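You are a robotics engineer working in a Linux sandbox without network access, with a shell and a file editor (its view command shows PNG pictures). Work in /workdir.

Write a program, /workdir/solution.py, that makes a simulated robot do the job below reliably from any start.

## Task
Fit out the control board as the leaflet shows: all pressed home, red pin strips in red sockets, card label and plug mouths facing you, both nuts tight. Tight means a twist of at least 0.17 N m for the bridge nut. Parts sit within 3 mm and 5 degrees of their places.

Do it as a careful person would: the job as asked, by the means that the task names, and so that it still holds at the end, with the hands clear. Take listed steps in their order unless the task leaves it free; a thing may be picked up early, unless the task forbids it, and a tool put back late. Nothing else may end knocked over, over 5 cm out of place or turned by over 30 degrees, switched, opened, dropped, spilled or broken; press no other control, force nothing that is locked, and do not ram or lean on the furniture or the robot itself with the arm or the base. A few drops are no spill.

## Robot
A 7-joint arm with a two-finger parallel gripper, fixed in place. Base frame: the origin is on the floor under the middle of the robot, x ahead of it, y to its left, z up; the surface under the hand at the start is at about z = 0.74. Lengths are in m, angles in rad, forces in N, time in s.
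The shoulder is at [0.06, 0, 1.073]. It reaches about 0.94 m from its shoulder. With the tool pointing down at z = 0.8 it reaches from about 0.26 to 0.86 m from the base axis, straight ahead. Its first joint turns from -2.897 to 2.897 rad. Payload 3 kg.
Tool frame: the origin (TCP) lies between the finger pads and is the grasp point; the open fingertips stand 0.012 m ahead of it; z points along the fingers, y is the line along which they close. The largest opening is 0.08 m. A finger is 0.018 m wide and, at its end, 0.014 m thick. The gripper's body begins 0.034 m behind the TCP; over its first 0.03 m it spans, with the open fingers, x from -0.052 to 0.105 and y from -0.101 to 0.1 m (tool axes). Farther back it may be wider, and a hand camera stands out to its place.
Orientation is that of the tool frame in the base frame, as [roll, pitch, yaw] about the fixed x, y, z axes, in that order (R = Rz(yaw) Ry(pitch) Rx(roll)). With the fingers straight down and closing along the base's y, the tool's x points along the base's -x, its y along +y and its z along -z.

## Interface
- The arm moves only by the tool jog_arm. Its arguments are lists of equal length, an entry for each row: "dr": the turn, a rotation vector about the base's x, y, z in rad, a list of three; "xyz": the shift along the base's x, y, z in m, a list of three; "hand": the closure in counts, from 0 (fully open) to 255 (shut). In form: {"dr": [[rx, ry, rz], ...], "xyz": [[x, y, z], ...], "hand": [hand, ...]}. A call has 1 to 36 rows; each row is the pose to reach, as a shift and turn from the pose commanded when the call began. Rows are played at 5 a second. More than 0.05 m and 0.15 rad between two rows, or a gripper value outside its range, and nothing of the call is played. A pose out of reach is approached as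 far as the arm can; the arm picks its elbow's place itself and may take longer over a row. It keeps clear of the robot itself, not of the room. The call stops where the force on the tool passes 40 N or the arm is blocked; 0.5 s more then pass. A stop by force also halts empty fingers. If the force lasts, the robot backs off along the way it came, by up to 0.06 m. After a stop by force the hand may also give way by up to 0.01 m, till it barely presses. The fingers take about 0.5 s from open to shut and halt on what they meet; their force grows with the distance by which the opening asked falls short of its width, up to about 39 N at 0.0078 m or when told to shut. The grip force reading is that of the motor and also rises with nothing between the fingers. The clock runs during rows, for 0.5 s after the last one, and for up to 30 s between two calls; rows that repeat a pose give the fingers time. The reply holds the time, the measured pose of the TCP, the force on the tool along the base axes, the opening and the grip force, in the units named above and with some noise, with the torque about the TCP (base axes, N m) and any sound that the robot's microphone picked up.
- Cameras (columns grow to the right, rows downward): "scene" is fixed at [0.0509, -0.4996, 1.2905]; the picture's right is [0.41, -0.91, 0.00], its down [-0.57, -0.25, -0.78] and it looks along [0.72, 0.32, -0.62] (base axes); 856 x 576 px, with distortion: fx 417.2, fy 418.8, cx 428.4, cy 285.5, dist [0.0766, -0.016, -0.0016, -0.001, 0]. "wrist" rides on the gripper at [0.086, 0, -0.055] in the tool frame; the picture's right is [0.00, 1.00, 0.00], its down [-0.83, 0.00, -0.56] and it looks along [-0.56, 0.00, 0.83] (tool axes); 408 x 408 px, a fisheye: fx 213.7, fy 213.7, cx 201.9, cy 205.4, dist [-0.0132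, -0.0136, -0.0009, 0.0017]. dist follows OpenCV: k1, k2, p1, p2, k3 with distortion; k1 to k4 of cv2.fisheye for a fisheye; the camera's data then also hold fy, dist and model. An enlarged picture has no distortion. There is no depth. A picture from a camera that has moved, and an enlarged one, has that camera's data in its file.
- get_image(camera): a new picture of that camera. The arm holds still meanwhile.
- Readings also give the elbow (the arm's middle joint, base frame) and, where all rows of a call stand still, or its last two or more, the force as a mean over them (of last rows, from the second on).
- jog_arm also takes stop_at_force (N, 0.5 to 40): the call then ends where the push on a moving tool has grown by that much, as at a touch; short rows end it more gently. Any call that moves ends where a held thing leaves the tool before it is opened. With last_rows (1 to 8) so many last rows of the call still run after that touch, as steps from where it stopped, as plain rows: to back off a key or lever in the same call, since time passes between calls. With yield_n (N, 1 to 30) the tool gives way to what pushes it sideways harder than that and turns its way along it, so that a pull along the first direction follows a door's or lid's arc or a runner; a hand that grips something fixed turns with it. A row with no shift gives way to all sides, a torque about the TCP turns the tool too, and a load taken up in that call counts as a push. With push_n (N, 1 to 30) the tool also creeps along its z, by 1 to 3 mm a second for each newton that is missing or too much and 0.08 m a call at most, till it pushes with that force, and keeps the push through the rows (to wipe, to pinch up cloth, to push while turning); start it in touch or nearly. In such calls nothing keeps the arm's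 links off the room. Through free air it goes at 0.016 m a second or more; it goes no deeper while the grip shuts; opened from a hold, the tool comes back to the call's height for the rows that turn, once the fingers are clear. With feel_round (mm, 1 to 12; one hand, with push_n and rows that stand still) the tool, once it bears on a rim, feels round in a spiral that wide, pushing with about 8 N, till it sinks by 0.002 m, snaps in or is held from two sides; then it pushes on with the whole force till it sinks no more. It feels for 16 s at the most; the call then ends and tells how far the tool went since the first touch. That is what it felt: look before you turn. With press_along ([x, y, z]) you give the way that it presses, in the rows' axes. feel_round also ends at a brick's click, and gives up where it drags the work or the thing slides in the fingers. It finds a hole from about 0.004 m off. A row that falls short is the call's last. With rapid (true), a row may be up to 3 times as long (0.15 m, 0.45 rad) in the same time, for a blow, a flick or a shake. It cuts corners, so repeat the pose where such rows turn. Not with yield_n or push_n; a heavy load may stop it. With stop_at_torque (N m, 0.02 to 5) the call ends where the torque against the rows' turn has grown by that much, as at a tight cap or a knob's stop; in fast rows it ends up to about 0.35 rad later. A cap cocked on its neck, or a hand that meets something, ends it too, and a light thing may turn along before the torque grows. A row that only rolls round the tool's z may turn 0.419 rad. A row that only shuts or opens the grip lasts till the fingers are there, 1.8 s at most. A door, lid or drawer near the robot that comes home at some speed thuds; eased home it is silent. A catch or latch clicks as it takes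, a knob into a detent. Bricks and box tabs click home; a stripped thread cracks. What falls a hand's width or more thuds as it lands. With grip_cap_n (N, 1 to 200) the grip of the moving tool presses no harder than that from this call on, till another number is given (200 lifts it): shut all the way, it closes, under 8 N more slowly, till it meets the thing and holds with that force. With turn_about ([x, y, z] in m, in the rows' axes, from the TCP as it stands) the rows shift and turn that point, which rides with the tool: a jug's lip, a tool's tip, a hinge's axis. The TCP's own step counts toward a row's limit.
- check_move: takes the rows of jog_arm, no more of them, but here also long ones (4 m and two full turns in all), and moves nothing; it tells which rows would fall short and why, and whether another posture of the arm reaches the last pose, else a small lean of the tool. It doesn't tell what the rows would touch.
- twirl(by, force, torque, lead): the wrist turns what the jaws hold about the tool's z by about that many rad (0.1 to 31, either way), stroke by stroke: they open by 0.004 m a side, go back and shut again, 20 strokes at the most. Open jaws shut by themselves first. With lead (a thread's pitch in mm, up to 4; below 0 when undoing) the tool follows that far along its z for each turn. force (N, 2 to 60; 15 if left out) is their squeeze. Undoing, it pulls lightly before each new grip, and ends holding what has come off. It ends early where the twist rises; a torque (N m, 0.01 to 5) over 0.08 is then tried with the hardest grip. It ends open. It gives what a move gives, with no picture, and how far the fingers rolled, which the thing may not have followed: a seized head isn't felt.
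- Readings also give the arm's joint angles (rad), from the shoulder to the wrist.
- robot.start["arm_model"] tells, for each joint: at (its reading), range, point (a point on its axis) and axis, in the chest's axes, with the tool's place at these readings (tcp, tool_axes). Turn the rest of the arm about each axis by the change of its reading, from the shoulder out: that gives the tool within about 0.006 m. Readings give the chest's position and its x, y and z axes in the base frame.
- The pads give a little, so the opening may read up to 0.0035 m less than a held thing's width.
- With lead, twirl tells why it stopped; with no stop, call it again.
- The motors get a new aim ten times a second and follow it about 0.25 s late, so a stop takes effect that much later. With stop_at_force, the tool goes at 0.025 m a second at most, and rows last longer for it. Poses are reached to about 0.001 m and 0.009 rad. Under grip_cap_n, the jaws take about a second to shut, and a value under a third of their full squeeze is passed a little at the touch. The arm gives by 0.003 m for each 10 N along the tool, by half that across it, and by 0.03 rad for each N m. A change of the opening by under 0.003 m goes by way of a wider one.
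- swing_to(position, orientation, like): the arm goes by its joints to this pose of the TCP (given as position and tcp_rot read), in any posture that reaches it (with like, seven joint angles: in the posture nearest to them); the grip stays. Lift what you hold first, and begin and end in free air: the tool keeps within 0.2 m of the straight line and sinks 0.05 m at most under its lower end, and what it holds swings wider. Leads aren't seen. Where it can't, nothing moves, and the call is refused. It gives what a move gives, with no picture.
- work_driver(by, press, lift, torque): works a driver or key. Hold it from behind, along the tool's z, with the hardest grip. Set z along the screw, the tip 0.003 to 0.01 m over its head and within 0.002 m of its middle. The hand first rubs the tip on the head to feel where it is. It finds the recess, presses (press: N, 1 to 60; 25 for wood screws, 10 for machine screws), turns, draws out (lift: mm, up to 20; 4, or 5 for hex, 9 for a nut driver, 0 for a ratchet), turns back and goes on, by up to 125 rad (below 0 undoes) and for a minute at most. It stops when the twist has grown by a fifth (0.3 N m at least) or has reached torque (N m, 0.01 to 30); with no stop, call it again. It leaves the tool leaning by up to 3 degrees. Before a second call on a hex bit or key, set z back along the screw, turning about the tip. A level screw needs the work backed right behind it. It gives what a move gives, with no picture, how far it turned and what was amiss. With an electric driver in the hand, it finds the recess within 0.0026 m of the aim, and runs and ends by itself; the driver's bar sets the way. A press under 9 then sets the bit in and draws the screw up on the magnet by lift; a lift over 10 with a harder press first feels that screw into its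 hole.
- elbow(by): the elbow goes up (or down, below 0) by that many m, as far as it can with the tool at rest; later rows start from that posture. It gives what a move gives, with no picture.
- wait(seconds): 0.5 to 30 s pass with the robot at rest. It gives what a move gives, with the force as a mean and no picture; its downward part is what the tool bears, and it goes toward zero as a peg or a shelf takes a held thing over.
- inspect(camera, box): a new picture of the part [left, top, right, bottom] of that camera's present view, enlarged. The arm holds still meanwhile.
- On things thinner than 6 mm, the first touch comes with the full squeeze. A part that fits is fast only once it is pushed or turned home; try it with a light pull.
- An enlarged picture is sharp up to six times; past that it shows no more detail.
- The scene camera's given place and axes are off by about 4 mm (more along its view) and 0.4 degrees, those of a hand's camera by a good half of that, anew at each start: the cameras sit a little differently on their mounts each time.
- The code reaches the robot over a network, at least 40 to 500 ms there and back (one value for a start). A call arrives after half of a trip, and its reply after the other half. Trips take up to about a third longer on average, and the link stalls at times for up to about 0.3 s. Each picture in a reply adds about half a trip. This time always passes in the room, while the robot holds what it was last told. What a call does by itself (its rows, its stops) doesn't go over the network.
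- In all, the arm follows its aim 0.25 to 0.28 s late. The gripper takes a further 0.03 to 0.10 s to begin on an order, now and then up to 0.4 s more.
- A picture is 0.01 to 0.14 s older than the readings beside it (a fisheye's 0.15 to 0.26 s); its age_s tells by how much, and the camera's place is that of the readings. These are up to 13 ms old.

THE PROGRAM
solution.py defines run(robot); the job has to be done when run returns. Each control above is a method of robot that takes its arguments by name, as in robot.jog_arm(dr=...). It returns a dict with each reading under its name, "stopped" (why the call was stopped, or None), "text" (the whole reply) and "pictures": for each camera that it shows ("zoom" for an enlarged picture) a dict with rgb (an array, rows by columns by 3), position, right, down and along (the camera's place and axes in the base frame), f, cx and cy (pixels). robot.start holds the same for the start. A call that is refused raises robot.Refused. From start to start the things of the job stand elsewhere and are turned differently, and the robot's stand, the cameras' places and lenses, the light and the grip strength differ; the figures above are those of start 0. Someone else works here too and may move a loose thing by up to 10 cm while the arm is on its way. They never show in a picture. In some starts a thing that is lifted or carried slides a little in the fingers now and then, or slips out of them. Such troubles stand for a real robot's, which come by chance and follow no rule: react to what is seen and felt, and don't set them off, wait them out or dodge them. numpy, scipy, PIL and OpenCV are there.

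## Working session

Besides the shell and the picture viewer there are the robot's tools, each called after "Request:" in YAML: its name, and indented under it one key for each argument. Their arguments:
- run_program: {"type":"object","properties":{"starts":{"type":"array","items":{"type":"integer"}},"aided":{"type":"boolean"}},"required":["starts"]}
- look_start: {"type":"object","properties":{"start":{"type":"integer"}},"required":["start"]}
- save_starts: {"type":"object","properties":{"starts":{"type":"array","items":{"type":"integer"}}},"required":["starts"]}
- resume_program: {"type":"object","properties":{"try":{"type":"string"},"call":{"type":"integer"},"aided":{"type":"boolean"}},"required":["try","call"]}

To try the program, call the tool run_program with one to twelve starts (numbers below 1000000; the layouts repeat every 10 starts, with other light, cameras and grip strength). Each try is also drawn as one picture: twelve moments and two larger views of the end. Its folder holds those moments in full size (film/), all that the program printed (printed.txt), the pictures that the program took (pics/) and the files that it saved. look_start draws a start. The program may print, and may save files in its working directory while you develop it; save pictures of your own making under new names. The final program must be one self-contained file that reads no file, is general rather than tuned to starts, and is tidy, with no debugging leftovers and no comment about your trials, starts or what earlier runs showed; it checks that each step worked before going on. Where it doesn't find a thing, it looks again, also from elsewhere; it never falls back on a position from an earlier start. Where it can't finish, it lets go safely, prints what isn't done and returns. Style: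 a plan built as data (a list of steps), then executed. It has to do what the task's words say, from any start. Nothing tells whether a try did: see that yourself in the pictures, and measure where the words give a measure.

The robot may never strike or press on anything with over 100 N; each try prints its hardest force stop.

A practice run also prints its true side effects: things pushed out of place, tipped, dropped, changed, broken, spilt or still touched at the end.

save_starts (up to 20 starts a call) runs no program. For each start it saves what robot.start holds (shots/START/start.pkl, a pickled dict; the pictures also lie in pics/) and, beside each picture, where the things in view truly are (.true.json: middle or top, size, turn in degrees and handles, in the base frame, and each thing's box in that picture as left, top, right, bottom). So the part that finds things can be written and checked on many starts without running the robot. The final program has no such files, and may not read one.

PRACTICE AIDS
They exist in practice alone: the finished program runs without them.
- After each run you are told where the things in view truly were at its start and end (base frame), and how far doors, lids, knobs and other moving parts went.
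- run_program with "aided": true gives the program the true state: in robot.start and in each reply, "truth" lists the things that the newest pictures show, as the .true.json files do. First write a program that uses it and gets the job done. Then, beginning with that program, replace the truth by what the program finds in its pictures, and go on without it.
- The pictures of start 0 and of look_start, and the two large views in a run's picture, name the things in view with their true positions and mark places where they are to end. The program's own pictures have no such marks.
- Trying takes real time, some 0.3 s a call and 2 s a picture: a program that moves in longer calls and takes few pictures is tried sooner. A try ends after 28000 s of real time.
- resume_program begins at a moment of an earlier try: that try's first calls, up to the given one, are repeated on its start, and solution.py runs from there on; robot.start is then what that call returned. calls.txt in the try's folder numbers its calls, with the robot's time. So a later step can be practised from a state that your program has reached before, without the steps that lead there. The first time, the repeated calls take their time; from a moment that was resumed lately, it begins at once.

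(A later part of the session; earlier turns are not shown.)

```bash
cd /workdir && ls && wc -l src/*.py
```

```text
ba.py
ba7.py
cal0.npy
cal0f.npy
dev.py
dims.py
err0.npy
err0b.npy
exp1.py
exp2.py
exp2b.py
exp2c.py
fitparts.py
kin.py
lib0.py
meas.py
mk.sh
mont.py
off.py
old
pics
runs
shots
solution.py
src
start0
t_arm.py
t_survey.py
t_touch.py
truth.pkl
   270 src/10_geometry.py
   174 src/20_models.py
   421 src/30_view.py
   178 src/40_survey.py
   163 src/45_world.py
   235 src/50_arm.py
   240 src/55_look.py
   320 src/60_plan.py
   154 src/70_hands.py
   101 src/90_job.py
  2256 total
```

```bash
cd /workdir && cat t_arm.py && cat src/50_arm.py && cat src/10_geometry.py
```

```text
def run(robot):
    arm = Arm(robot, World()); rng = np.random.default_rng(0); out = []
    def go(tag, rows, dr=None, **o):
        T0 = arm.T
        arm.reading = robot.jog_arm(xyz=[list(map(float, r)) for r in rows], dr=[[0, 0, 0]] * len(rows), hand=[0] * len(rows), **o)
        out.append((tag, np.array(rows[-1]), arm.T, arm.q, arm.reading['clock'], arm.reading['ft_force']))
    arm.travel(pose(downward(90), (0.62, 0.0, 0.95)))
    go('zero', [[0, 0, 0]] * 3); print(arm.reading['text'])
    for k in range(4): go('still', [[0, 0, 0]] * 2)
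    for k in range(12): go('ramp', [[0.0003, 0, 0]] * 2)
    for k in range(12): go('back', [[-0.0003, 0, 0]] * 2)
    for k in range(12): go('rampy', [[0, 0.0003, 0]] * 2)
    for k in range(12): go('rampz', [[0, 0, -0.0003]] * 2)
    for k in range(14): go('rand', [rng.normal(size=3) * 0.003] * 2)
    for k in range(10):
        d = rng.normal(size=3) * 0.003
        go('dither', [d + a * np.array([1, 1, 1]) * MM for a in (2, -1.6, 1.2, -0.9, 0.6, -0.3, 0, 0)])
    for k in range(8):
        d = rng.normal(size=3) * 0.003
        go('down', [d + np.array([0, 0, a]) * MM for a in (10, 10, 7, 4, 2, 0, 0)])
    for k in range(6):
        d = rng.normal(size=3) * 0.02
        go('big', [d / 2, d, d]); go('after', [[0, 0, 0]] * 2)
    pickle.dump(out, open('arm.pkl', 'wb'))


# ---------------------------------------------------------------- the arm's reach and bulk

WIDEST = 0.08
FINGER_POINTS = np.vstack([shell(PAD, 2.5 * MM)] + [shell(solid, 4 * MM) for solid in FINGER[1:]])
BODY_POINTS = np.vstack([shell(solid, 8 * MM) for solid in HAND] + [shell(WRIST, 16 * MM)])
BALL = sphere(60)


def downward(yaw, pitch=0):
    """The tool pointing down with its camera looking toward yaw; pitch leans the hand that way and lifts the camera."""
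    return turn("z", yaw) @ turn("y", pitch) @ np.diag([-1.0, 1, -1])


def yaw_of(T):
    return heading(T[:3, 1]) - 90


def finger_points(least, most=0):
    """Points on the fingers as they move between two openings."""
    openings = np.linspace(least, most, int((most - least) / 0.028) + 2) if most > least else [least]
    return np.vstack([(FINGER_POINTS + [0, opening / 2, 0]) * [1, side, 1] for opening in openings for side in SIDES])


def hand_gap(T, heights, fingers):
    """How far the hand could sink before it touches something."""
    return min(heights.gap(apply(T, fingers), heights.near), heights.gap(apply(T, BODY_POINTS), heights.wide))


class Chain:
    """The arm's joints."""

    def __init__(self, start):
        model, chest = start["arm_model"], pose(np.array(start["chest axes"]).T, start["chest position"])
        self.zero, (self.lo, self.hi) = np.array(model["at"]), np.array(model["range"]).T + [[0.1], [-0.1]]
        self.lo[3] = 0.65   # keeps the elbow from locking
        self.points, self.axes = apply(chest, model["point"]), unit(np.array(model["axis"]) @ chest[:3, :3].T)
        self.tool = chest @ pose(Rotation.from_matrix(np.array(model["tool_axes"]).T).as_matrix(), model["tcp"])
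        self.wrist = apply(inverse(self.tool), self.points[5])
        self.stretch = norm(self.forward(np.r_[self.zero[:3], self.lo[3:]])[1][5] - self.points[1])

    def spare(self, goal):
        """How much of the arm's stretch a pose leaves unused."""
        shoulder = apply(inverse(goal), self.points[1])
        return self.stretch - np.hypot(norm(shoulder[:2]) - norm(self.wrist[:2]), shoulder[2] - self.wrist[2])

    def forward(self, q):
        """The tool's pose, and each joint's point and axis."""
        R, shift, (points, axes) = np.eye(3), np.zeros(3), np.empty((2, 7, 3))
        for k in range(7):
            points[k], axes[k] = R @ self.points[k] + shift, R @ self.axes[k]
            R = R @ rotmat(self.axes[k] * (q[k] - self.zero[k]))
            shift = points[k] - R @ self.points[k]
        return pose(R, shift) @ self.tool, points, axes

    def solve(self, goal, q):
        """Joint angles near q for a pose, with the elbow as upright as may be, and the error that is left."""
        weight = np.array([1, 1, 1, 0.25, 0.25, 0.25])
        for k in range(40):
            T, points, axes = self.forward(q)
            error = np.r_[goal[:3, 3] - T[:3, 3], rotvec(goal[:3, :3] @ T[:3, :3].T)] * weight
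            J = np.c_[np.cross(axes, T[:3, 3] - points), axes].T * weight[:, None]
            pull, free = -q * [0, 0, 0.7, 0, 0.05, 0, 0] * (k < 20), np.ones(7)
            for _ in range(3):
                part = J * free
                step = pull * free + part.T @ np.linalg.solve(part @ part.T + 1e-4 * np.eye(6), error - part @ pull)
                stuck = ((q <= self.lo) & (step < 0)) | ((q >= self.hi) & (step > 0))
                if not stuck.any():
                    break
                free[stuck] = 0
            q = np.clip(q + step * min(1, 0.4 / (np.abs(step).max() + 1e-9)), self.lo, self.hi)
            if np.abs(step).max() < 2e-3:
                break
        return q, norm(error)

    def posture(self, goal):
        """Easy joint angles for a pose, or None."""
        azimuth = np.radians(heading(goal[:3, 3] - self.points[0]))
        middle = (self.lo[6] + self.hi[6]) / 2
        roll = middle + wrapped(azimuth - np.radians(yaw_of(goal)) - middle, 2 * np.pi)
        for seed in (roll, 2 * middle - roll) if abs(roll - middle) > 2.2 else (roll,):
            q, error = self.solve(goal, np.clip([azimuth, 0.4, 0, 2, 0, 0.8, seed], self.lo, self.hi))
            if error < MM and abs(q[2]) < 0.5 and self.lo[6] + 0.1 < q[6] < self.hi[6] - 0.1:
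                return q
        return None

    def bulk(self, q):
        """Points on the forearm and the wrist."""
        _, points, axes = self.forward(q)
        middles = [*np.linspace(points[3], points[4], 6), *(points[5] + 0.065 * side * axes[5] for side in SIDES)]
        return (np.array(middles)[:, None] + 0.06 * BALL).reshape(-1, 3)

    def reaches(self, goal, heights):
        q = self.posture(goal)
        return q is not None and heights.gap(self.bulk(q), heights.wide) > 0


# ---------------------------------------------------------------- driving the arm

ROW_SHIFT, ROW_TURN, SWING_HEIGHT = 0.04, 7, 0.16


def straight(A, B, step=ROW_SHIFT):
    count = int(max(norm(B[:3, 3] - A[:3, 3]) / step, degrees_apart(A, B) / ROW_TURN)) + 1
    return [blend(A, B, k / count) for k in range(1, count + 1)]


class Arm:
    def __init__(self, robot, world):
        self.robot, self.world, self.reading = robot, world, robot.start
        self.chain, self.camera = Chain(robot.start), Camera(robot.start["pictures"]["wrist"], self.T)
        self.asked = self.opening   # the opening that the hand is told to keep
        self.load = None            # the thing in the hand, with its pose in the tool's frame

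    @property
    def T(self):
        return pose(Rotation.from_euler("xyz", self.reading["tcp_rot"]).as_matrix(), self.reading["position"])

    @property
    def q(self):
        return np.array(self.reading["joint angles"])

    @property
    def opening(self):
        return self.reading["opening"]

    def jog(self, rows, **options):
        """Play poses as rows, in as many calls as that takes; says why it was stopped, if it was."""
        while rows:
            T = self.T
            count = next((k for k, row in enumerate(rows) if k == 36 or degrees_apart(row, T) > 140), len(rows))
            if degrees_apart(rows[0], T) > 8.5 or norm(rows[0][:3, 3] - T[:3, 3]) > 0.049:
                return "the arm fell short"
            self.reading = self.robot.jog_arm(
                xyz=[(row[:3, 3] - T[:3, 3]).tolist() for row in rows[:count]],
                dr=[rotvec(row[:3, :3] @ T[:3, :3].T).tolist() for row in rows[:count]],
                hand=[int(round(255 * np.clip(1 - self.asked / WIDEST, 0, 1)))] * count, **options)
            rows = [] if self.reading["stopped"] else rows[count:]
        return self.reading["stopped"]

    def play(self, rows, **options):
        stopped = self.jog(rows, **options)
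        if stopped:
            raise Trouble(stopped)

    def rest(self, rows=2, **options):
        self.play([self.T] * rows, **options)

    def line(self, goal, step=ROW_SHIFT, **options):
        self.play(straight(self.T, goal, step) + [goal], **options)

    def rise(self, height, step=ROW_SHIFT):
        self.line(shifted(self.T, height * UP), step)

    def settle(self, goal):
        """Take out what the last move left undone."""
        for _ in range(3):
            if norm(goal[:3, 3] - self.T[:3, 3]) > 0.35 * MM or degrees_apart(goal, self.T) > 0.4:
                self.play(straight(self.T, goal, 5 * MM) + [goal] * 2)
        if norm(goal[:3, 3] - self.T[:3, 3]) > 3 * MM:
            raise Trouble("the arm fell short")

    def open_to(self, opening):
        self.asked = opening
        self.rest(5)

    def push(self, force, rows, **options):
        """Bear down with a force while giving way sideways; says whether something snapped in."""
        self.rest(rows, push_n=force, yield_n=1, press_along=[0, 0, -1], **options)
        return any(sound in str(self.reading.get("heard")) for sound in ("snap", "click"))

    def swing(self, goal, q):
        angles = Rotation.from_matrix(goal[:3, :3]).as_euler("xyz")
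        try:
            self.reading = self.robot.swing_to(position=goal[:3, 3].tolist(), orientation=angles.tolist(), like=q.tolist())
        except self.robot.Refused:
            return
        if self.reading["stopped"]:
            raise Trouble(self.reading["stopped"])

    def outline(self):
        """Points on the hand and on what it holds."""
        points = [finger_points(self.opening, self.asked)[::5], BODY_POINTS]
        if self.load:
            points.append(apply(self.load.T, self.load.kind.shape.cloud[::3]))
        return np.vstack(points)

    def ways(self, goal):
        """Ways to a pose, the lowest first: rows up and across, the joint angles there, and rows in and down."""
        start, base, level = self.T, self.chain.points[0], self.world.level
        short = norm((goal - start)[:2, 3]) < 0.2 and degrees_apart(start, goal) < 20 and abs(self.q[2]) < 0.4
        for height, radius in itertools.product((0.05, 0.09, 0.13)[:3 * short] + (0.17, 0.22, 0.29, 0.36), (1, 0.6, 0.45)):
            z = max(level + height, min(start[2, 3], goal[2, 3]))
            ups = [shifted(T, max(z - T[2, 3], 0) * UP) for T in (start, goal)]
            outs = [(T[:3, 3] - base) * [1, 1, 0] for T in ups]
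            a, b = [shifted(T, -unit(out) * max(norm(out) - radius, 0)) for T, out in zip(ups, outs)]
            if not short and self.world.heights().gap(apply(b, BODY_POINTS), self.world.heights().far) < 0.09:
                continue
            qa, qb = self.chain.solve(a, self.q)[0], self.chain.posture(b)
            if qb is None:
                continue
            turns = [self.chain.forward(qa + share * (qb - qa))[0] for share in np.linspace(0, 1, 9)]
            count = int(max(norm((b - a)[:3, 3]) / ROW_SHIFT, 8 * max(map(degrees_apart, turns, turns[1:])) / ROW_TURN)) + 1
            across = [pose(self.chain.forward(qa + k / count * (qb - qa))[0][:3, :3], a[:3, 3] + k / count * (b - a)[:3, 3])
                      for k in range(1, count)]
            out = straight(start, ups[0]) + [ups[0]] + straight(ups[0], a) + across + [b]
            yield out, qb, straight(b, ups[1]) + [ups[1]] + straight(ups[1], goal, ROW_SHIFT / 2), out[len(straight(start, ups[0])):] + straight(b, ups[1])

    def travel(self, goal):
        """Go to a pose by the lowest way that keeps well clear of everything."""
        heights, points = self.world.heights(), self.outline()
        way = next((way for grown in (heights.far, heights.wide) for way in self.ways(goal)
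                    if all(heights.gap(apply(T, points), grown) > 5 * MM for T in way[3])), None)
        if way is None:
            raise Trouble("no clear way for the arm")
        out, q, down, _ = way
        stopped = self.jog(out)
        if stopped and "short" not in stopped:
            raise Trouble(stopped)
        if np.abs(self.q - q).max() > 0.35 and out[-1][2, 3] > self.world.level + SWING_HEIGHT:
            sweep = [self.chain.forward(self.q + share * (q - self.q))[0] for share in np.linspace(0, 1, 12)]
            if all(heights.gap(apply(T, points), heights.far) > 0.035 for T in sweep):
                self.swing(out[-1], q)
        if norm((self.T - out[-1])[:3, 3]) > 0.01 or degrees_apart(self.T, out[-1]) > 2:
            raise Trouble("the arm fell short")
        self.play([row for row in down if norm((row - out[-1])[:3, 3]) > MM] + [goal] * 2)

    def wide_view(self):
        picture = self.robot.get_image(camera="wrist")["pictures"]["wrist"]
        return View(self.camera.undistorted(picture), self.camera, self.opening)

    def close_view(self, point, radius=32 * MM):
        reply = self.robot.inspect(camera="wrist", box=self.camera.box(self.T, point, radius))
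        return View(reply["pictures"]["zoom"], self.camera, self.opening)
"""Fits out the control board as its leaflet shows.

The job is a list of steps (PLAN). Things are found with the wrist camera by fitting box models of the kit to
enlarged pictures; grasps and paths are checked against a height map of everything seen.
"""
import itertools
from dataclasses import dataclass, field
from functools import cached_property, lru_cache

import cv2
import numpy as np
from scipy import sparse
from scipy.optimize import differential_evolution
from scipy.spatial.transform import Rotation

cv2.setNumThreads(1)

MM = 0.001
UP = np.array([0.0, 0.0, 1.0])
SIDES = (-1, 1)


class Trouble(Exception):
    """A step went wrong in a way that a fresh look may mend."""


# ---------------------------------------------------------------- rigid motions

def pose(R=None, p=(0, 0, 0)):
    T = np.eye(4)
    T[:3, 3] = p
    if R is not None:
        T[:3, :3] = R
    return T


def turn(axis, degrees):
    i, j = {"x": (1, 2), "y": (2, 0), "z": (0, 1)}[axis]
    R, angle = np.eye(3), np.radians(degrees)
    R[i, i] = R[j, j] = np.cos(angle)
    R[j, i], R[i, j] = np.sin(angle), -np.sin(angle)
    return R


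def inverse(T):
    return pose(T[:3, :3].T, -T[:3, :3].T @ T[:3, 3])


def apply(T, points):
    return np.asarray(points) @ T[:3, :3].T + T[:3, 3]


def shifted(T, by):
    return pose(T[:3, :3], T[:3, 3] + by)


def turned(T, R, about):
    return pose(R @ T[:3, :3], about + R @ (T[:3, 3] - about))


def norm(v):
    return np.sqrt(np.einsum("...i,...i", v, v))


def unit(v):
    return v / (norm(v)[..., None] + 1e-12)


def rotvec(R):
    return cv2.Rodrigues(np.ascontiguousarray(R, float))[0].ravel()


def rotmat(v):
    return cv2.Rodrigues(np.asarray(v, float))[0]


def degrees_between(a, b):
    return np.degrees(np.arccos(np.clip(unit(a) @ unit(b), -1, 1)))


def degrees_apart(A, B):
    return np.degrees(np.arccos(np.clip(((A[:3, :3] * B[:3, :3]).sum() - 1) / 2, -1, 1)))


def least_turn(a, b):
    return rotmat(unit(np.cross(a, b)) * np.radians(degrees_between(a, b)))


def heading(v):
    return np.degrees(np.arctan2(v[1], v[0]))


def bearing(degrees):
    return turn("z", degrees)[:, 0]


def wrapped(degrees, period=360):
    return (degrees + period / 2) % period - period / 2


def ramp(x, zero, one):
    return np.clip((x - zero) / (one - zero), 0, 1)


def blend(A, B, share):
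    R = rotmat(share * rotvec(B[:3, :3] @ A[:3, :3].T)) @ A[:3, :3]
    return pose(R, A[:3, 3] + share * (B[:3, 3] - A[:3, 3]))


# ---------------------------------------------------------------- shapes

COLOURS = ["blue", "purple", "red", "green", "yellow", "orange", "black", "white", "grey", "metal", "wood", "any"]


@dataclass
class Solid:
    """A box or an upright cylinder; flat ones are prints."""
    colour: str
    lo: np.ndarray
    hi: np.ndarray
    bevel: float = 0.0
    round: bool = False

    @cached_property
    def corners(self):
        if not self.round:
            return np.array(list(itertools.product(*zip(self.lo, self.hi))))
        middle, radius = (self.lo + self.hi) / 2 * [1, 1, 0], (self.hi[0] - self.lo[0]) / 2
        return np.array([middle + radius * bearing(a) + z * UP
                         for a in range(0, 360, 30) for z in (self.lo[2], self.hi[2])])


def box(colour, x, y, wide, deep, z0, z1, bevel=0.0):
    return Solid(colour, np.array([x - wide / 2, y - deep / 2, z0]) * MM,
                 np.array([x + wide / 2, y + deep / 2, z1]) * MM, bevel * MM)


def disc(colour, x, y, diameter, z0, z1):
    solid = box(colour, x, y, diameter, diameter, z0, z1)
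    solid.round = True
    return solid


def spaced(a, b, step):
    n = max(1, round((b - a) / step))
    return a + (np.arange(n) + 0.5) * (b - a) / n


def box_edges(solid, step):
    """Rows of: point on the bevel's axis, tangent, and the normals of the two faces that meet there."""
    lo, hi, eye = solid.lo + solid.bevel, solid.hi - solid.bevel, np.eye(3)
    for a in range(3):
        b, c = (a + 1) % 3, (a + 2) % 3
        if hi[a] - lo[a] < 0.9 * MM:
            continue
        for sb, sc, t in itertools.product(SIDES, SIDES, spaced(lo[a], hi[a], step)):
            if hi[2] == lo[2] and (eye[b] * sb + eye[c] * sc)[2] < 0:
                continue
            p = np.where(eye[b] * sb + eye[c] * sc > 0, hi, lo)
            p[a] = t
            yield p, eye[a], eye[b] * sb, eye[c] * sc


def disc_edges(solid, step):
    middle, radius = (solid.lo + solid.hi) / 2, (solid.hi[0] - solid.lo[0]) / 2
    n = int(np.clip(2 * np.pi * radius / step, 12, 48))
    for angle in np.arange(n) * 360 / n:
        out, along = bearing(angle), bearing(angle + 90)
        rim = middle * [1, 1, 0] + radius * out
        yield rim + UP * solid.hi[2], along, out, UP
        if solid.hi[2] - solid.lo[2] > 0.9 * MM:
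            yield rim + UP * solid.lo[2], along, out, -UP
            for z in spaced(solid.lo[2], solid.hi[2], step):
                yield rim + UP * z, UP, bearing(angle - 180 / n), bearing(angle + 180 / n)


def surface(solid, step):
    """Rows of: point on the surface, normal times the area it stands for."""
    middle, half = (solid.lo + solid.hi) / 2, (solid.hi - solid.lo) / 2
    for a, side in itertools.product(range(3), SIDES):
        b, c = (a + 1) % 3, (a + 2) % 3
        if min(half[b], half[c]) < 0.3 * MM:
            continue
        grid = list(itertools.product(spaced(-half[b], half[b], step), spaced(-half[c], half[c], step)))
        for u, v in grid:
            d, normal = np.zeros(3), np.eye(3)[a] * side
            d[[a, b, c]] = side * half[a], u, v
            if solid.round and a < 2:
                normal = unit(d * [1, 1, 0])
                d = normal * half[0] + UP * d[2]
            if not solid.round or np.hypot(d[0], d[1]) <= half[0] * 1.001:
                yield middle + d, normal * 4 * half[b] * half[c] / len(grid)


def shell(solid, step):
    """Points all over a solid, its edges and corners included."""
    axes = [np.linspace(a, b, int(np.ceil((b - a) / step)) + 1) for a, b in zip(solid.lo, solid.hi)]
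    points = np.stack(np.meshgrid(*axes), -1).reshape(-1, 3)
    points = points[((points == solid.lo) | (points == solid.hi)).any(1)]
    if solid.round:
        out = (points - (solid.lo + solid.hi) / 2) * [1, 1, 0]
        points = points - out + unit(out) * np.abs(out).max(1, keepdims=True)
    return points


def blocked(points, eye, lo, hi):
    """Which points are hidden from the eye by one of the boxes lo..hi."""
    if not len(points) or not len(lo):
        return np.zeros(len(points), bool)
    ray = eye - points
    rate = (1 / np.where(np.abs(ray) < 1e-9, 1e-9, ray)).astype(np.float32)
    start = points.astype(np.float32)
    enter, leave = np.zeros((len(points), len(lo)), np.float32), np.ones((len(points), len(lo)), np.float32)
    for k in range(3):
        a = (lo[:, k].astype(np.float32) - start[:, k, None]) * rate[:, k, None]
        b = (hi[:, k].astype(np.float32) - start[:, k, None]) * rate[:, k, None]
        enter, leave = np.maximum(enter, np.minimum(a, b)), np.minimum(leave, np.maximum(a, b))
    return (enter < leave).any(axis=1)


class Shape:
    """Solids in one frame, with sample points on their edges and faces."""

    def __init__(self, solids, step):
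        self.solids, self.step = solids, step
        self.corners = np.vstack([s.corners for s in solids])
        self.middle = (self.corners.min(0) + self.corners.max(0)) / 2
        self.radius = norm(self.corners - self.middle).max()
        thick = [s for s in solids if (s.hi - s.lo > 0.5 * MM).all()]
        inset = [np.r_[(s.hi - s.lo)[:2] * 0.146, 0] if s.round else np.full(3, 0.3 * s.bevel) for s in thick]
        inset = np.array(inset) + 0.05 * MM
        self.core = np.array([s.lo for s in thick]) + inset, np.array([s.hi for s in thick]) - inset
        edges = [list((disc_edges if s.round else box_edges)(s, step)) for s in solids]
        owner = np.repeat(np.arange(len(solids)), [len(e) for e in edges])
        self.edge, self.tangent, self.normal_a, self.normal_b = np.array(sum(edges, [])).transpose(1, 0, 2)
        self.bevel = np.array([s.bevel for s in solids])[owner, None]
        self.smooth = (self.normal_a * self.normal_b).sum(1) > 0.5
        self.fine = np.array([np.sort(s.hi - s.lo)[1] < MM for s in solids])[owner]
        faces = [list(surface(s, 1.3 * step)) for s in solids]
        self.skin_colour = np.repeat([COLOURS.index(s.colour) for s in solids], [len(f) for f in faces])
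        self.skin, self.skin_area = np.array(sum(faces, [])).transpose(1, 0, 2)
        for k, solid in enumerate(solids):
            if (solid.hi - solid.lo).min() < 0.5 * MM:
                under = ((self.skin > solid.lo - 0.2 * MM) & (self.skin < solid.hi + 0.2 * MM)).all(1)
                self.skin_colour[under] = COLOURS.index(solid.colour)

    @cached_property
    def cloud(self):
        return np.vstack([shell(s, self.step) for s in self.solids])

    def edges_seen(self, eye, among=True):
        """The edge samples that show from the eye (in the shape's frame): indices, places and worth."""
        ray = eye - self.edge
        a, b = (self.normal_a * ray).sum(1) > 0, (self.normal_b * ray).sum(1) > 0
        index = np.flatnonzero(np.where(self.smooth, a != b, a | b) & among)
        crease = unit(self.normal_a[index] + self.normal_b[index])
        across = np.cross(self.tangent[index], unit(ray[index]))
        side = unit(across) * np.sign((across * crease).sum(1))[:, None]
        rim = (a != b)[index]
        points = self.edge[index] + self.bevel[index] * np.where(rim[:, None], side, crease)
        worth = norm(across) * np.where(rim, 1, 0.6) * np.where(self.fine[index], 0.4, 1)
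        clear = ~blocked(points, eye, *self.core)
        return index[clear], points[clear], worth[clear]

    def skin_seen(self, eye, among=True):
        """The face samples that show from the eye: indices and the areas that they cover in its view."""
        area = (self.skin_area * unit(eye - self.skin)).sum(1)
        index = np.flatnonzero((area > 0.12 * norm(self.skin_area)) & among)
        index = index[~blocked(self.skin[index] + 0.1 * MM * unit(self.skin_area[index]), eye, *self.core)]
        return index, area[index]
```

```bash
cd /workdir && cat src/20_models.py src/45_world.py
```

```text
# ---------------------------------------------------------------- the kit, in mm
# A part's origin lies under its middle, level with its pins' tips. Its axes are the board's once it is
# fitted: x to the right, y to the back, z up. The board's and the trays' origins lie on the table.

DRIVER_ROW, FUSE_ROW, PLUG_ROW = 40, -4, -46
COLUMNS = (-90, -56, -22)
POST, SHOULDER, STUD = 106, 43.6, 60
TRAY_FLOOR, HOLDER_TOP = 4, 12.5
LEAFLET_LEAN = 28.7


def pin_strips(row):
    strips = [box("red", 0, row, 20.25, 2.65, 6.1, 8.9), box("black", 0, -row, 20.25, 2.65, 6.1, 8.9)]
    return strips + [box("any", 2.54 * (k - 3.5), s * row, 0.7, 0.7, 0, 6.1) for k in range(8) for s in SIDES]


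def driver(colour):
    sink = [box(colour, 0, 0, 13.95, 11.95, 10.4, 12.6)]
    sink += [box(colour, 3.145 * k, 0, 1.4, 11.95, 12.6, 21.9) for k in range(-2, 3)]
    return sink + [box("any", 0, 0, 20.3, 12.5, 8.9, 10.4)] + pin_strips(6.35)


def fuse(colour):
    body = [box(colour, 0, 0, 18.2, 4.5, 6.2, 16.5, 0.4), box(colour, 0, 0, 19.1, 5.4, 16.5, 18.4, 0.3)]
    return body + [box("metal", 4.6 * s, 0, 5, 1, 0, 6.2) for s in SIDES]


def plug():
    solids = [box("green", 0, 0, 16.6, 13, 8, 23, 0.8), box("green", 0, 0, 14, 7, 0, 8, 0.5)]
    for s in SIDES:
        solids += [disc("metal", 3.8 * s, 0, 3.35, 23, 23.35), box("black", 3.8 * s, -6.55, 5, 0.1, 11.5, 17.5)]
    return solids


def relay():
    blades = [box("metal", 5 * s, 4.5 * t, 5, 0.8, 0, 7.6) for s in SIDES for t in SIDES]
    return [box("white", 0, 0, 23, 16, 7.6, 29.6, 0.8)] + blades


def radio():
    return [box("metal", 0, 0, 18, 14, 10.4, 16.35, 0.4), box("black", 0, 0, 26, 18, 8.9, 10.4)] + pin_strips(8.9)


def card():
    label = [box("metal", 0, -1.1, 20, 0.1, 19.7, 30.2), box("red", 0, -1.1, 20, 0.1, 15, 19.7)]
    return [box("blue", 0, 0, 24, 2.1, 0, 32, 0.2)] + label


def stick():
    return [box("purple", 0, 0, 15.8, 7.9, 6, 38.3, 1.6), box("metal", 0, 0, 8.4, 2.4, 0, 6)]


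def nut():
    return [disc("metal", 0, 0, 23.2, 3.1, 13.1), disc("metal", 0, 0, 12, 0, 3.1), disc("any", 0, 0, 6.6, 13.1, 13.1)]


def bridge():
    solids = [box("orange", 0, 0, 232, 44, 0, 4.3)]
    for s in SIDES:
        solids += [box("black", 45 * s, 0, 39.7, 39.7, 4.3, 14.4), disc("any", POST * s, 0, 6.2, 4.3, 4.3)]
    return solids


def board():
    solids = [box("green", 0, 0, 230, 135, 2, 13.1), box("black", 30, -2, 19.65, 19.65, 13.1, 14.5),
              box("metal", 94, -46, 12.15, 6.1, 13.1, 20.5), box("metal", 88, -2, 27.8, 5.8, 13.1, 24.9)]
    for s, strip in zip(SIDES, ("black", "red")):
        solids += [box("black", 0, 76.5 * s, 249.5, 2.6, 0, 16.8), box("black", 123.45 * s, 0, 2.6, 150.4, 0, 16.8),
                   disc("yellow", POST * s, DRIVER_ROW, 10.7, 13.1, SHOULDER),
                   disc("yellow", POST * s, DRIVER_ROW, 4.5, SHOULDER, STUD),
                   box("black", 16, -44 + 4.5 * s, 18.5, 4.3, 13.1, 22.1),
                   box(strip, 55, -42 + 9 * s, 22, 4.76, 13.1, 21.6)]
        solids += [box(strip, x, DRIVER_ROW + 6.35 * s, 22.15, 4.72, 13.1, 21.75) for x in range(-75, 76, 30)]
    for x in range(-75, 76, 30):
        solids += [box("white", x, 63.1, 13, 5.1, 13.1, 20.5),
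                   box("blue" if x < 30 else "yellow", x, 56, 18.35, 4.55, 13.1, 13.1)]
    for x, colour in zip(COLUMNS, ("red", "blue", "yellow")):
        solids += [box("black", x, FUSE_ROW, 18.05, 4.63, 13.1, 22), box(colour, x, FUSE_ROW, 26.4, 9.4, 13.1, 13.1),
                   box("green", x, PLUG_ROW, 17.8, 10.8, 13.1, 22)]
    return solids


def tray(holders, rails=()):
    solids = [box("grey", 0, 0, 244, 244, 0, TRAY_FLOOR)]
    for s in SIDES:
        solids += [box("grey", 0, 123.5 * s, 250, 3, 0, 10.5, 1), box("grey", 123.5 * s, 0, 3, 244, 0, 10.5, 1)]
    for x, y, wide, deep, top in holders:
        solids += [box("grey", x, y, wide, deep, TRAY_FLOOR, top), box("any", x, y, wide - 4.3, deep - 4.4, top, top)]
    return solids + [box("grey", x, -70, 8, 52, TRAY_FLOOR, 14) for x in rails]


DRIVER_HOLDERS = [(x, y + 6.35 * s, 24, 6.9, HOLDER_TOP) for x in (-75, 0, 75) for y in (80, 10) for s in SIDES]
FUSE_HOLDERS = [(x, 80, 20.1, 6.8, HOLDER_TOP) for x in (-90, -30, 30)]
CARD_HOLDER, STICK_HOLDER = (30, -70, 30, 8, 16), (88, -70, 14.2, 8.2, 11.2)
OTHER_HOLDERS = [(x, 5, 19.8, 12.9, HOLDER_TOP) for x in (-90, -30, 30)]
OTHER_HOLDERS += [(x, -70 + row * s, wide, 6.9, HOLDER_TOP) for x, row, wide in ((-90, 4.5, 21), (-30, 9, 24)) for s in SIDES]


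@dataclass(eq=False)
class Kind:
    name: str
    solids: list
    handed: bool = False        # whether its front differs from its back
    holders: list = ()          # trays and their holders that it stands in, if it can't stand on the table
    step: float = 1.5

    @cached_property
    def shape(self):
        return Shape(self.solids, self.step * MM)

    @cached_property
    def sketches(self):
        return Sketches(self.shape)

    @property
    def tongue(self):
        """How far it goes into a socket, in mm."""
        return min([solid.lo[2] / MM for solid in self.solids if solid.lo[2] > 0] + [12])

    @property
    def round(self):
        return self.solids[0].round


BOARD = Kind("board", board(), step=2.5)
DRIVER_TRAY = Kind("driver tray", tray(DRIVER_HOLDERS, (-75, 75)), step=2.5)
FITTINGS_TRAY = Kind("fittings tray", tray(FUSE_HOLDERS + OTHER_HOLDERS + [CARD_HOLDER, STICK_HOLDER]), step=2.5)
BLADE_SLOTS = [(FITTINGS_TRAY, holder) for holder in FUSE_HOLDERS] + [(DRIVER_TRAY, holder) for holder in DRIVER_HOLDERS[::2]]
BLUE_DRIVER = Kind("blue driver", driver("blue"), True)
GOLD_DRIVER = Kind("gold driver", driver("yellow"), True)
FUSES = [Kind(colour + " fuse", fuse(colour), holders=BLADE_SLOTS) for colour in ("red", "blue", "yellow")]
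PLUG = Kind("plug", plug(), True)
RELAY = Kind("relay", relay())
RADIO = Kind("radio module", radio(), True)
CARD = Kind("memory card", card(), True, [(FITTINGS_TRAY, CARD_HOLDER)])
STICK = Kind("memory stick", stick(), holders=[(FITTINGS_TRAY, STICK_HOLDER)])
NUT = Kind("nut", nut())
BRIDGE = Kind("fan bridge", bridge(), step=3)
COLOURLESS = (RELAY, RADIO, NUT)
LEAFLET = Kind("leaflet", [box("any", 0, 1, 420, 2, 0, 295)], step=8)
LEAFLET_FOOT = Kind("leaflet's foot", [box("any", 0, 95, 420, 194, 0, 6)], step=20)


@dataclass(eq=False)
class Thing:
    kind: Kind
    T: np.ndarray
    exact: bool = False         # whether its pose comes from a close look
    views: list = field(default_factory=list)

    @property
    def middle(self):
        return apply(self.T, self.kind.shape.middle)

    @property
    def tilt(self):
        return degrees_between(self.T[:3, 2], UP)


# The hand in the tool's frame, in mm.

def span(x, y, z):
    return Solid("any", np.array([min(x), min(y), min(z)]) * MM, np.array([max(x), max(y), max(z)]) * MM)


FINGERTIP = 12 * MM
PAD = span((-9, 9), (0, 14.5), (-6, 12))
FINGER = [PAD, span((-10.5, 10.5), (8, 21), (-14, -4)), span((-10.5, 10.5), (8, 28), (-34, -12))]
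PALM = span((-21, 21), (-102, 102), (-100, -34))
HAND = [PALM, span((-53, -20), (-16, 16), (-95, -47)), span((70, 104), (-15, 15), (-90, -56.5)),
        span((20, 75), (-8, 8), (-100, -62))]
WRIST = span((-52, 52), (-90, 52), (-260, -100))


# ---------------------------------------------------------------- what stands where

MAP_CORNER, MAP_SIZE, TALL = np.array([0.1, -0.85]), (1050, 1700), 3.0
RESTING = 0.7 * MM  # things seem to rest this much above what bears them


class Heights:
    """A map, by the mm, of how high things rise; walls and shelves beyond the table count as tall."""

    def __init__(self, table, level, things):
        self.map = np.full(MAP_SIZE, TALL, np.float32)
        self.map[:int((table[:, 0].min() + 0.1 - MAP_CORNER[0]) / MM)] = level
        middle = table.mean(0)
        cv2.fillConvexPoly(self.map, self.cells(table + 0.02 * unit(middle - table))[:, ::-1], level)
        slabs = [slab for thing in things for slab in self.slabs(thing)]
        for top, corners in sorted(slabs, key=lambda slab: slab[0]):
            cv2.fillConvexPoly(self.map, cv2.convexHull(self.cells(corners, 16)[:, ::-1]), float(top), shift=4)

    @staticmethod
    def slabs(thing):
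        """A thing's solids, sliced so that each slice has a nearly level top."""
        doubt = 0 if thing.exact else 2 * MM
        for solid in thing.kind.solids:
            corners, size = solid.corners, solid.hi - solid.lo
            rise = np.abs(thing.T[2, :3])
            axis = np.argmax(np.where(rise < 0.98, size * rise, 0))
            cuts = np.linspace(solid.lo[axis], solid.hi[axis], int(size[axis] * rise[axis] * (rise[axis] < 0.98) / (3 * MM)) + 2)
            for a, b in zip(cuts, cuts[1:]):
                piece = corners.copy()
                piece[:, axis] = np.clip(piece[:, axis], a, b)
                piece = apply(thing.T, piece)
                yield piece[:, 2].max() + doubt, piece + doubt * unit(piece - piece.mean(0))

    @staticmethod
    def cells(points, fine=1):
        return np.round((points[..., :2] - MAP_CORNER) * (fine / MM)).astype(np.int32)

    def at(self, points, grown=None):
        i, j = np.moveaxis(self.cells(points), -1, 0)
        return (self.map if grown is None else grown)[np.clip(i, 0, MAP_SIZE[0] - 1), np.clip(j, 0, MAP_SIZE[1] - 1)]

    def grown(self, mm):
        return cv2.dilate(self.map, np.ones((2 * mm + 1,) * 2, np.uint8))

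    @cached_property
    def near(self):
        return self.grown(1)

    @cached_property
    def wide(self):
        return self.grown(4) + 1.5 * MM

    @cached_property
    def far(self):
        return self.grown(16) + 12 * MM

    def gap(self, points, grown=None):
        """How far the points could all sink before one touches."""
        return (points[..., 2] - self.at(points, grown)).min(-1)


class World:
    def __init__(self):
        self.table, self.level = rectangle(200, 1100, -750, 750)[:, :2], 0.74
        self.fixtures, self.loose, self.fitted = {}, [], []
        self.maps = {}

    @property
    def things(self):
        return [*self.fixtures.values(), *self.fitted, *self.loose]

    def place(self, kind, T, exact=False):
        """Note where a fixture stands; what has been fitted goes with the board."""
        if kind is BOARD:
            for thing in self.fitted:
                thing.T = T @ inverse(self.fixtures[BOARD].T) @ thing.T
        self.fixtures[kind] = Thing(kind, T, exact)

    def heights(self, *without):
        things = [thing for thing in self.things if thing not in without]
        key = b"".join(thing.T.tobytes() + bytes(int(thing.exact)) for thing in things)
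        if key not in self.maps:
            self.maps = dict(list(self.maps.items())[-1:] + [(key, Heights(self.table, self.level, things))])
        return self.maps[key]

    def screens(self, point, *without):
        """The solids of other things that stand near enough to a point to hide some of it."""
        screens = []
        for thing in self.things:
            lo, hi = thing.kind.shape.core
            local = apply(inverse(thing.T), point)
            near = norm(np.maximum(np.maximum(lo - local, local - hi), 0)) < (0.3 if thing.kind is LEAFLET else 0.06)
            if near.any() and thing not in without:
                screens.append((thing.T, lo[near], hi[near]))
        return screens

    def floor(self, point):
        """The height of the table, tray or board under a point."""
        for thing in self.fixtures.values():
            base, local = thing.kind.solids[0], apply(inverse(thing.T), point)
            if thing.kind is not LEAFLET and (local > base.lo)[:2].all() and (local < base.hi)[:2].all():
                return thing.T[2, 3] + base.hi[2]
        return self.level

    def holders(self, kind):
        """Poses of a kind with its tips at the mouths of its holders, and how deep each holder is."""
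        return [(self.fixtures[owner].T @ pose(p=np.array([x, y, top]) * MM), min(top - TRAY_FLOOR, kind.tongue) * MM)
                for owner, (x, y, _, _, top) in kind.holders]

    def identify(self, kinds, point, views, *without):
        """Each plausible kind's best match near a point, the best first."""
        patches, screens = [Patch(view, point) for view in views], self.screens(point, *without)
        floor, heights = self.floor(point) + RESTING, self.heights(*self.loose)
        hued = [kind for kind in kinds if kind not in COLOURLESS
                and max(patch.area(kind.solids[0].colour) for patch in patches) > 12]
        matches = []
        for group in (hued, [kind for kind in kinds if kind in COLOURLESS]):
            rated = [(kind, guesses(kind, patches, floor, 3)) for kind in group]
            for kind, found in rated:
                held = [shifted(T, -depth * UP) for T, depth in self.holders(kind)]
                starts = [T for T in held if norm(apply(T, kind.shape.middle) - point) < 20 * MM]
                starts += [T for T, score in found if score > 0.55 * max(score for _, found in rated for _, score in found)]
                if starts:
                    matches.append((kind, best_match(kind, starts, views, screens,
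                                                     lambda T: len(views) * likelihood(kind, T, heights, floor))))
            if any(m.good and m.colour > 0.7 for _, m in matches):
                break
        return sorted(matches, key=lambda found: -found[1].score * found[1].edges)

    def free_spots(self, *without, avoid=()):
        """Places on the bare table within easy reach, the roomiest first."""
        heights, step = self.heights(*without), 10
        free = (heights.wide[::step, ::step] < self.level + 2 * MM).astype(np.uint8)
        for point in avoid:
            cv2.circle(free, (heights.cells(point)[::-1] // step).tolist(), 3, 0, -1)
        cells = np.stack(np.meshgrid(*map(np.arange, free.shape), indexing="ij"), -1) * step * MM + MAP_CORNER
        room = np.minimum(cv2.distanceTransform(free, cv2.DIST_L2, 5) * step * MM, 0.13)
        worth = room - 0.25 * np.abs(norm(cells) - 0.5) - 0.05 * np.abs(cells[..., 1])
        worth[(inset_in(self.table, cells) < 0.08) | (room < 0.04) | (norm(cells) > 0.72)] = -1
        while worth.max() > -1:
            spot = cells.reshape(-1, 2)[worth.argmax()]
            worth[norm(cells - spot) < 0.12] = -1
            yield np.r_[spot, self.level]


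def likelihood(kind, T, heights, floor):
    """A bonus for standing upright, less what speaks against a pose that floats or is sunk in the ground."""
    points = apply(T, kind.shape.corners)
    floating = heights.gap(apply(T, kind.shape.cloud), heights.near) - 2 * MM
    sunk = floor - points[:, 2].min() - 2 * MM
    return 12 * (T[2, 2] > 0.999) - 15 * np.clip(max(floating, sunk) / MM, 0, 4)


def overlap(a, b):
    """Whether two things would take up much the same room."""
    for one, other in ((a, b), (b, a)):
        local = apply(inverse(other.T) @ one.T, one.kind.shape.skin)
        corners = other.kind.shape.corners
        if ((local > corners.min(0)) & (local < corners.max(0))).all(1).mean() > 0.2:
            return True
    return False
```

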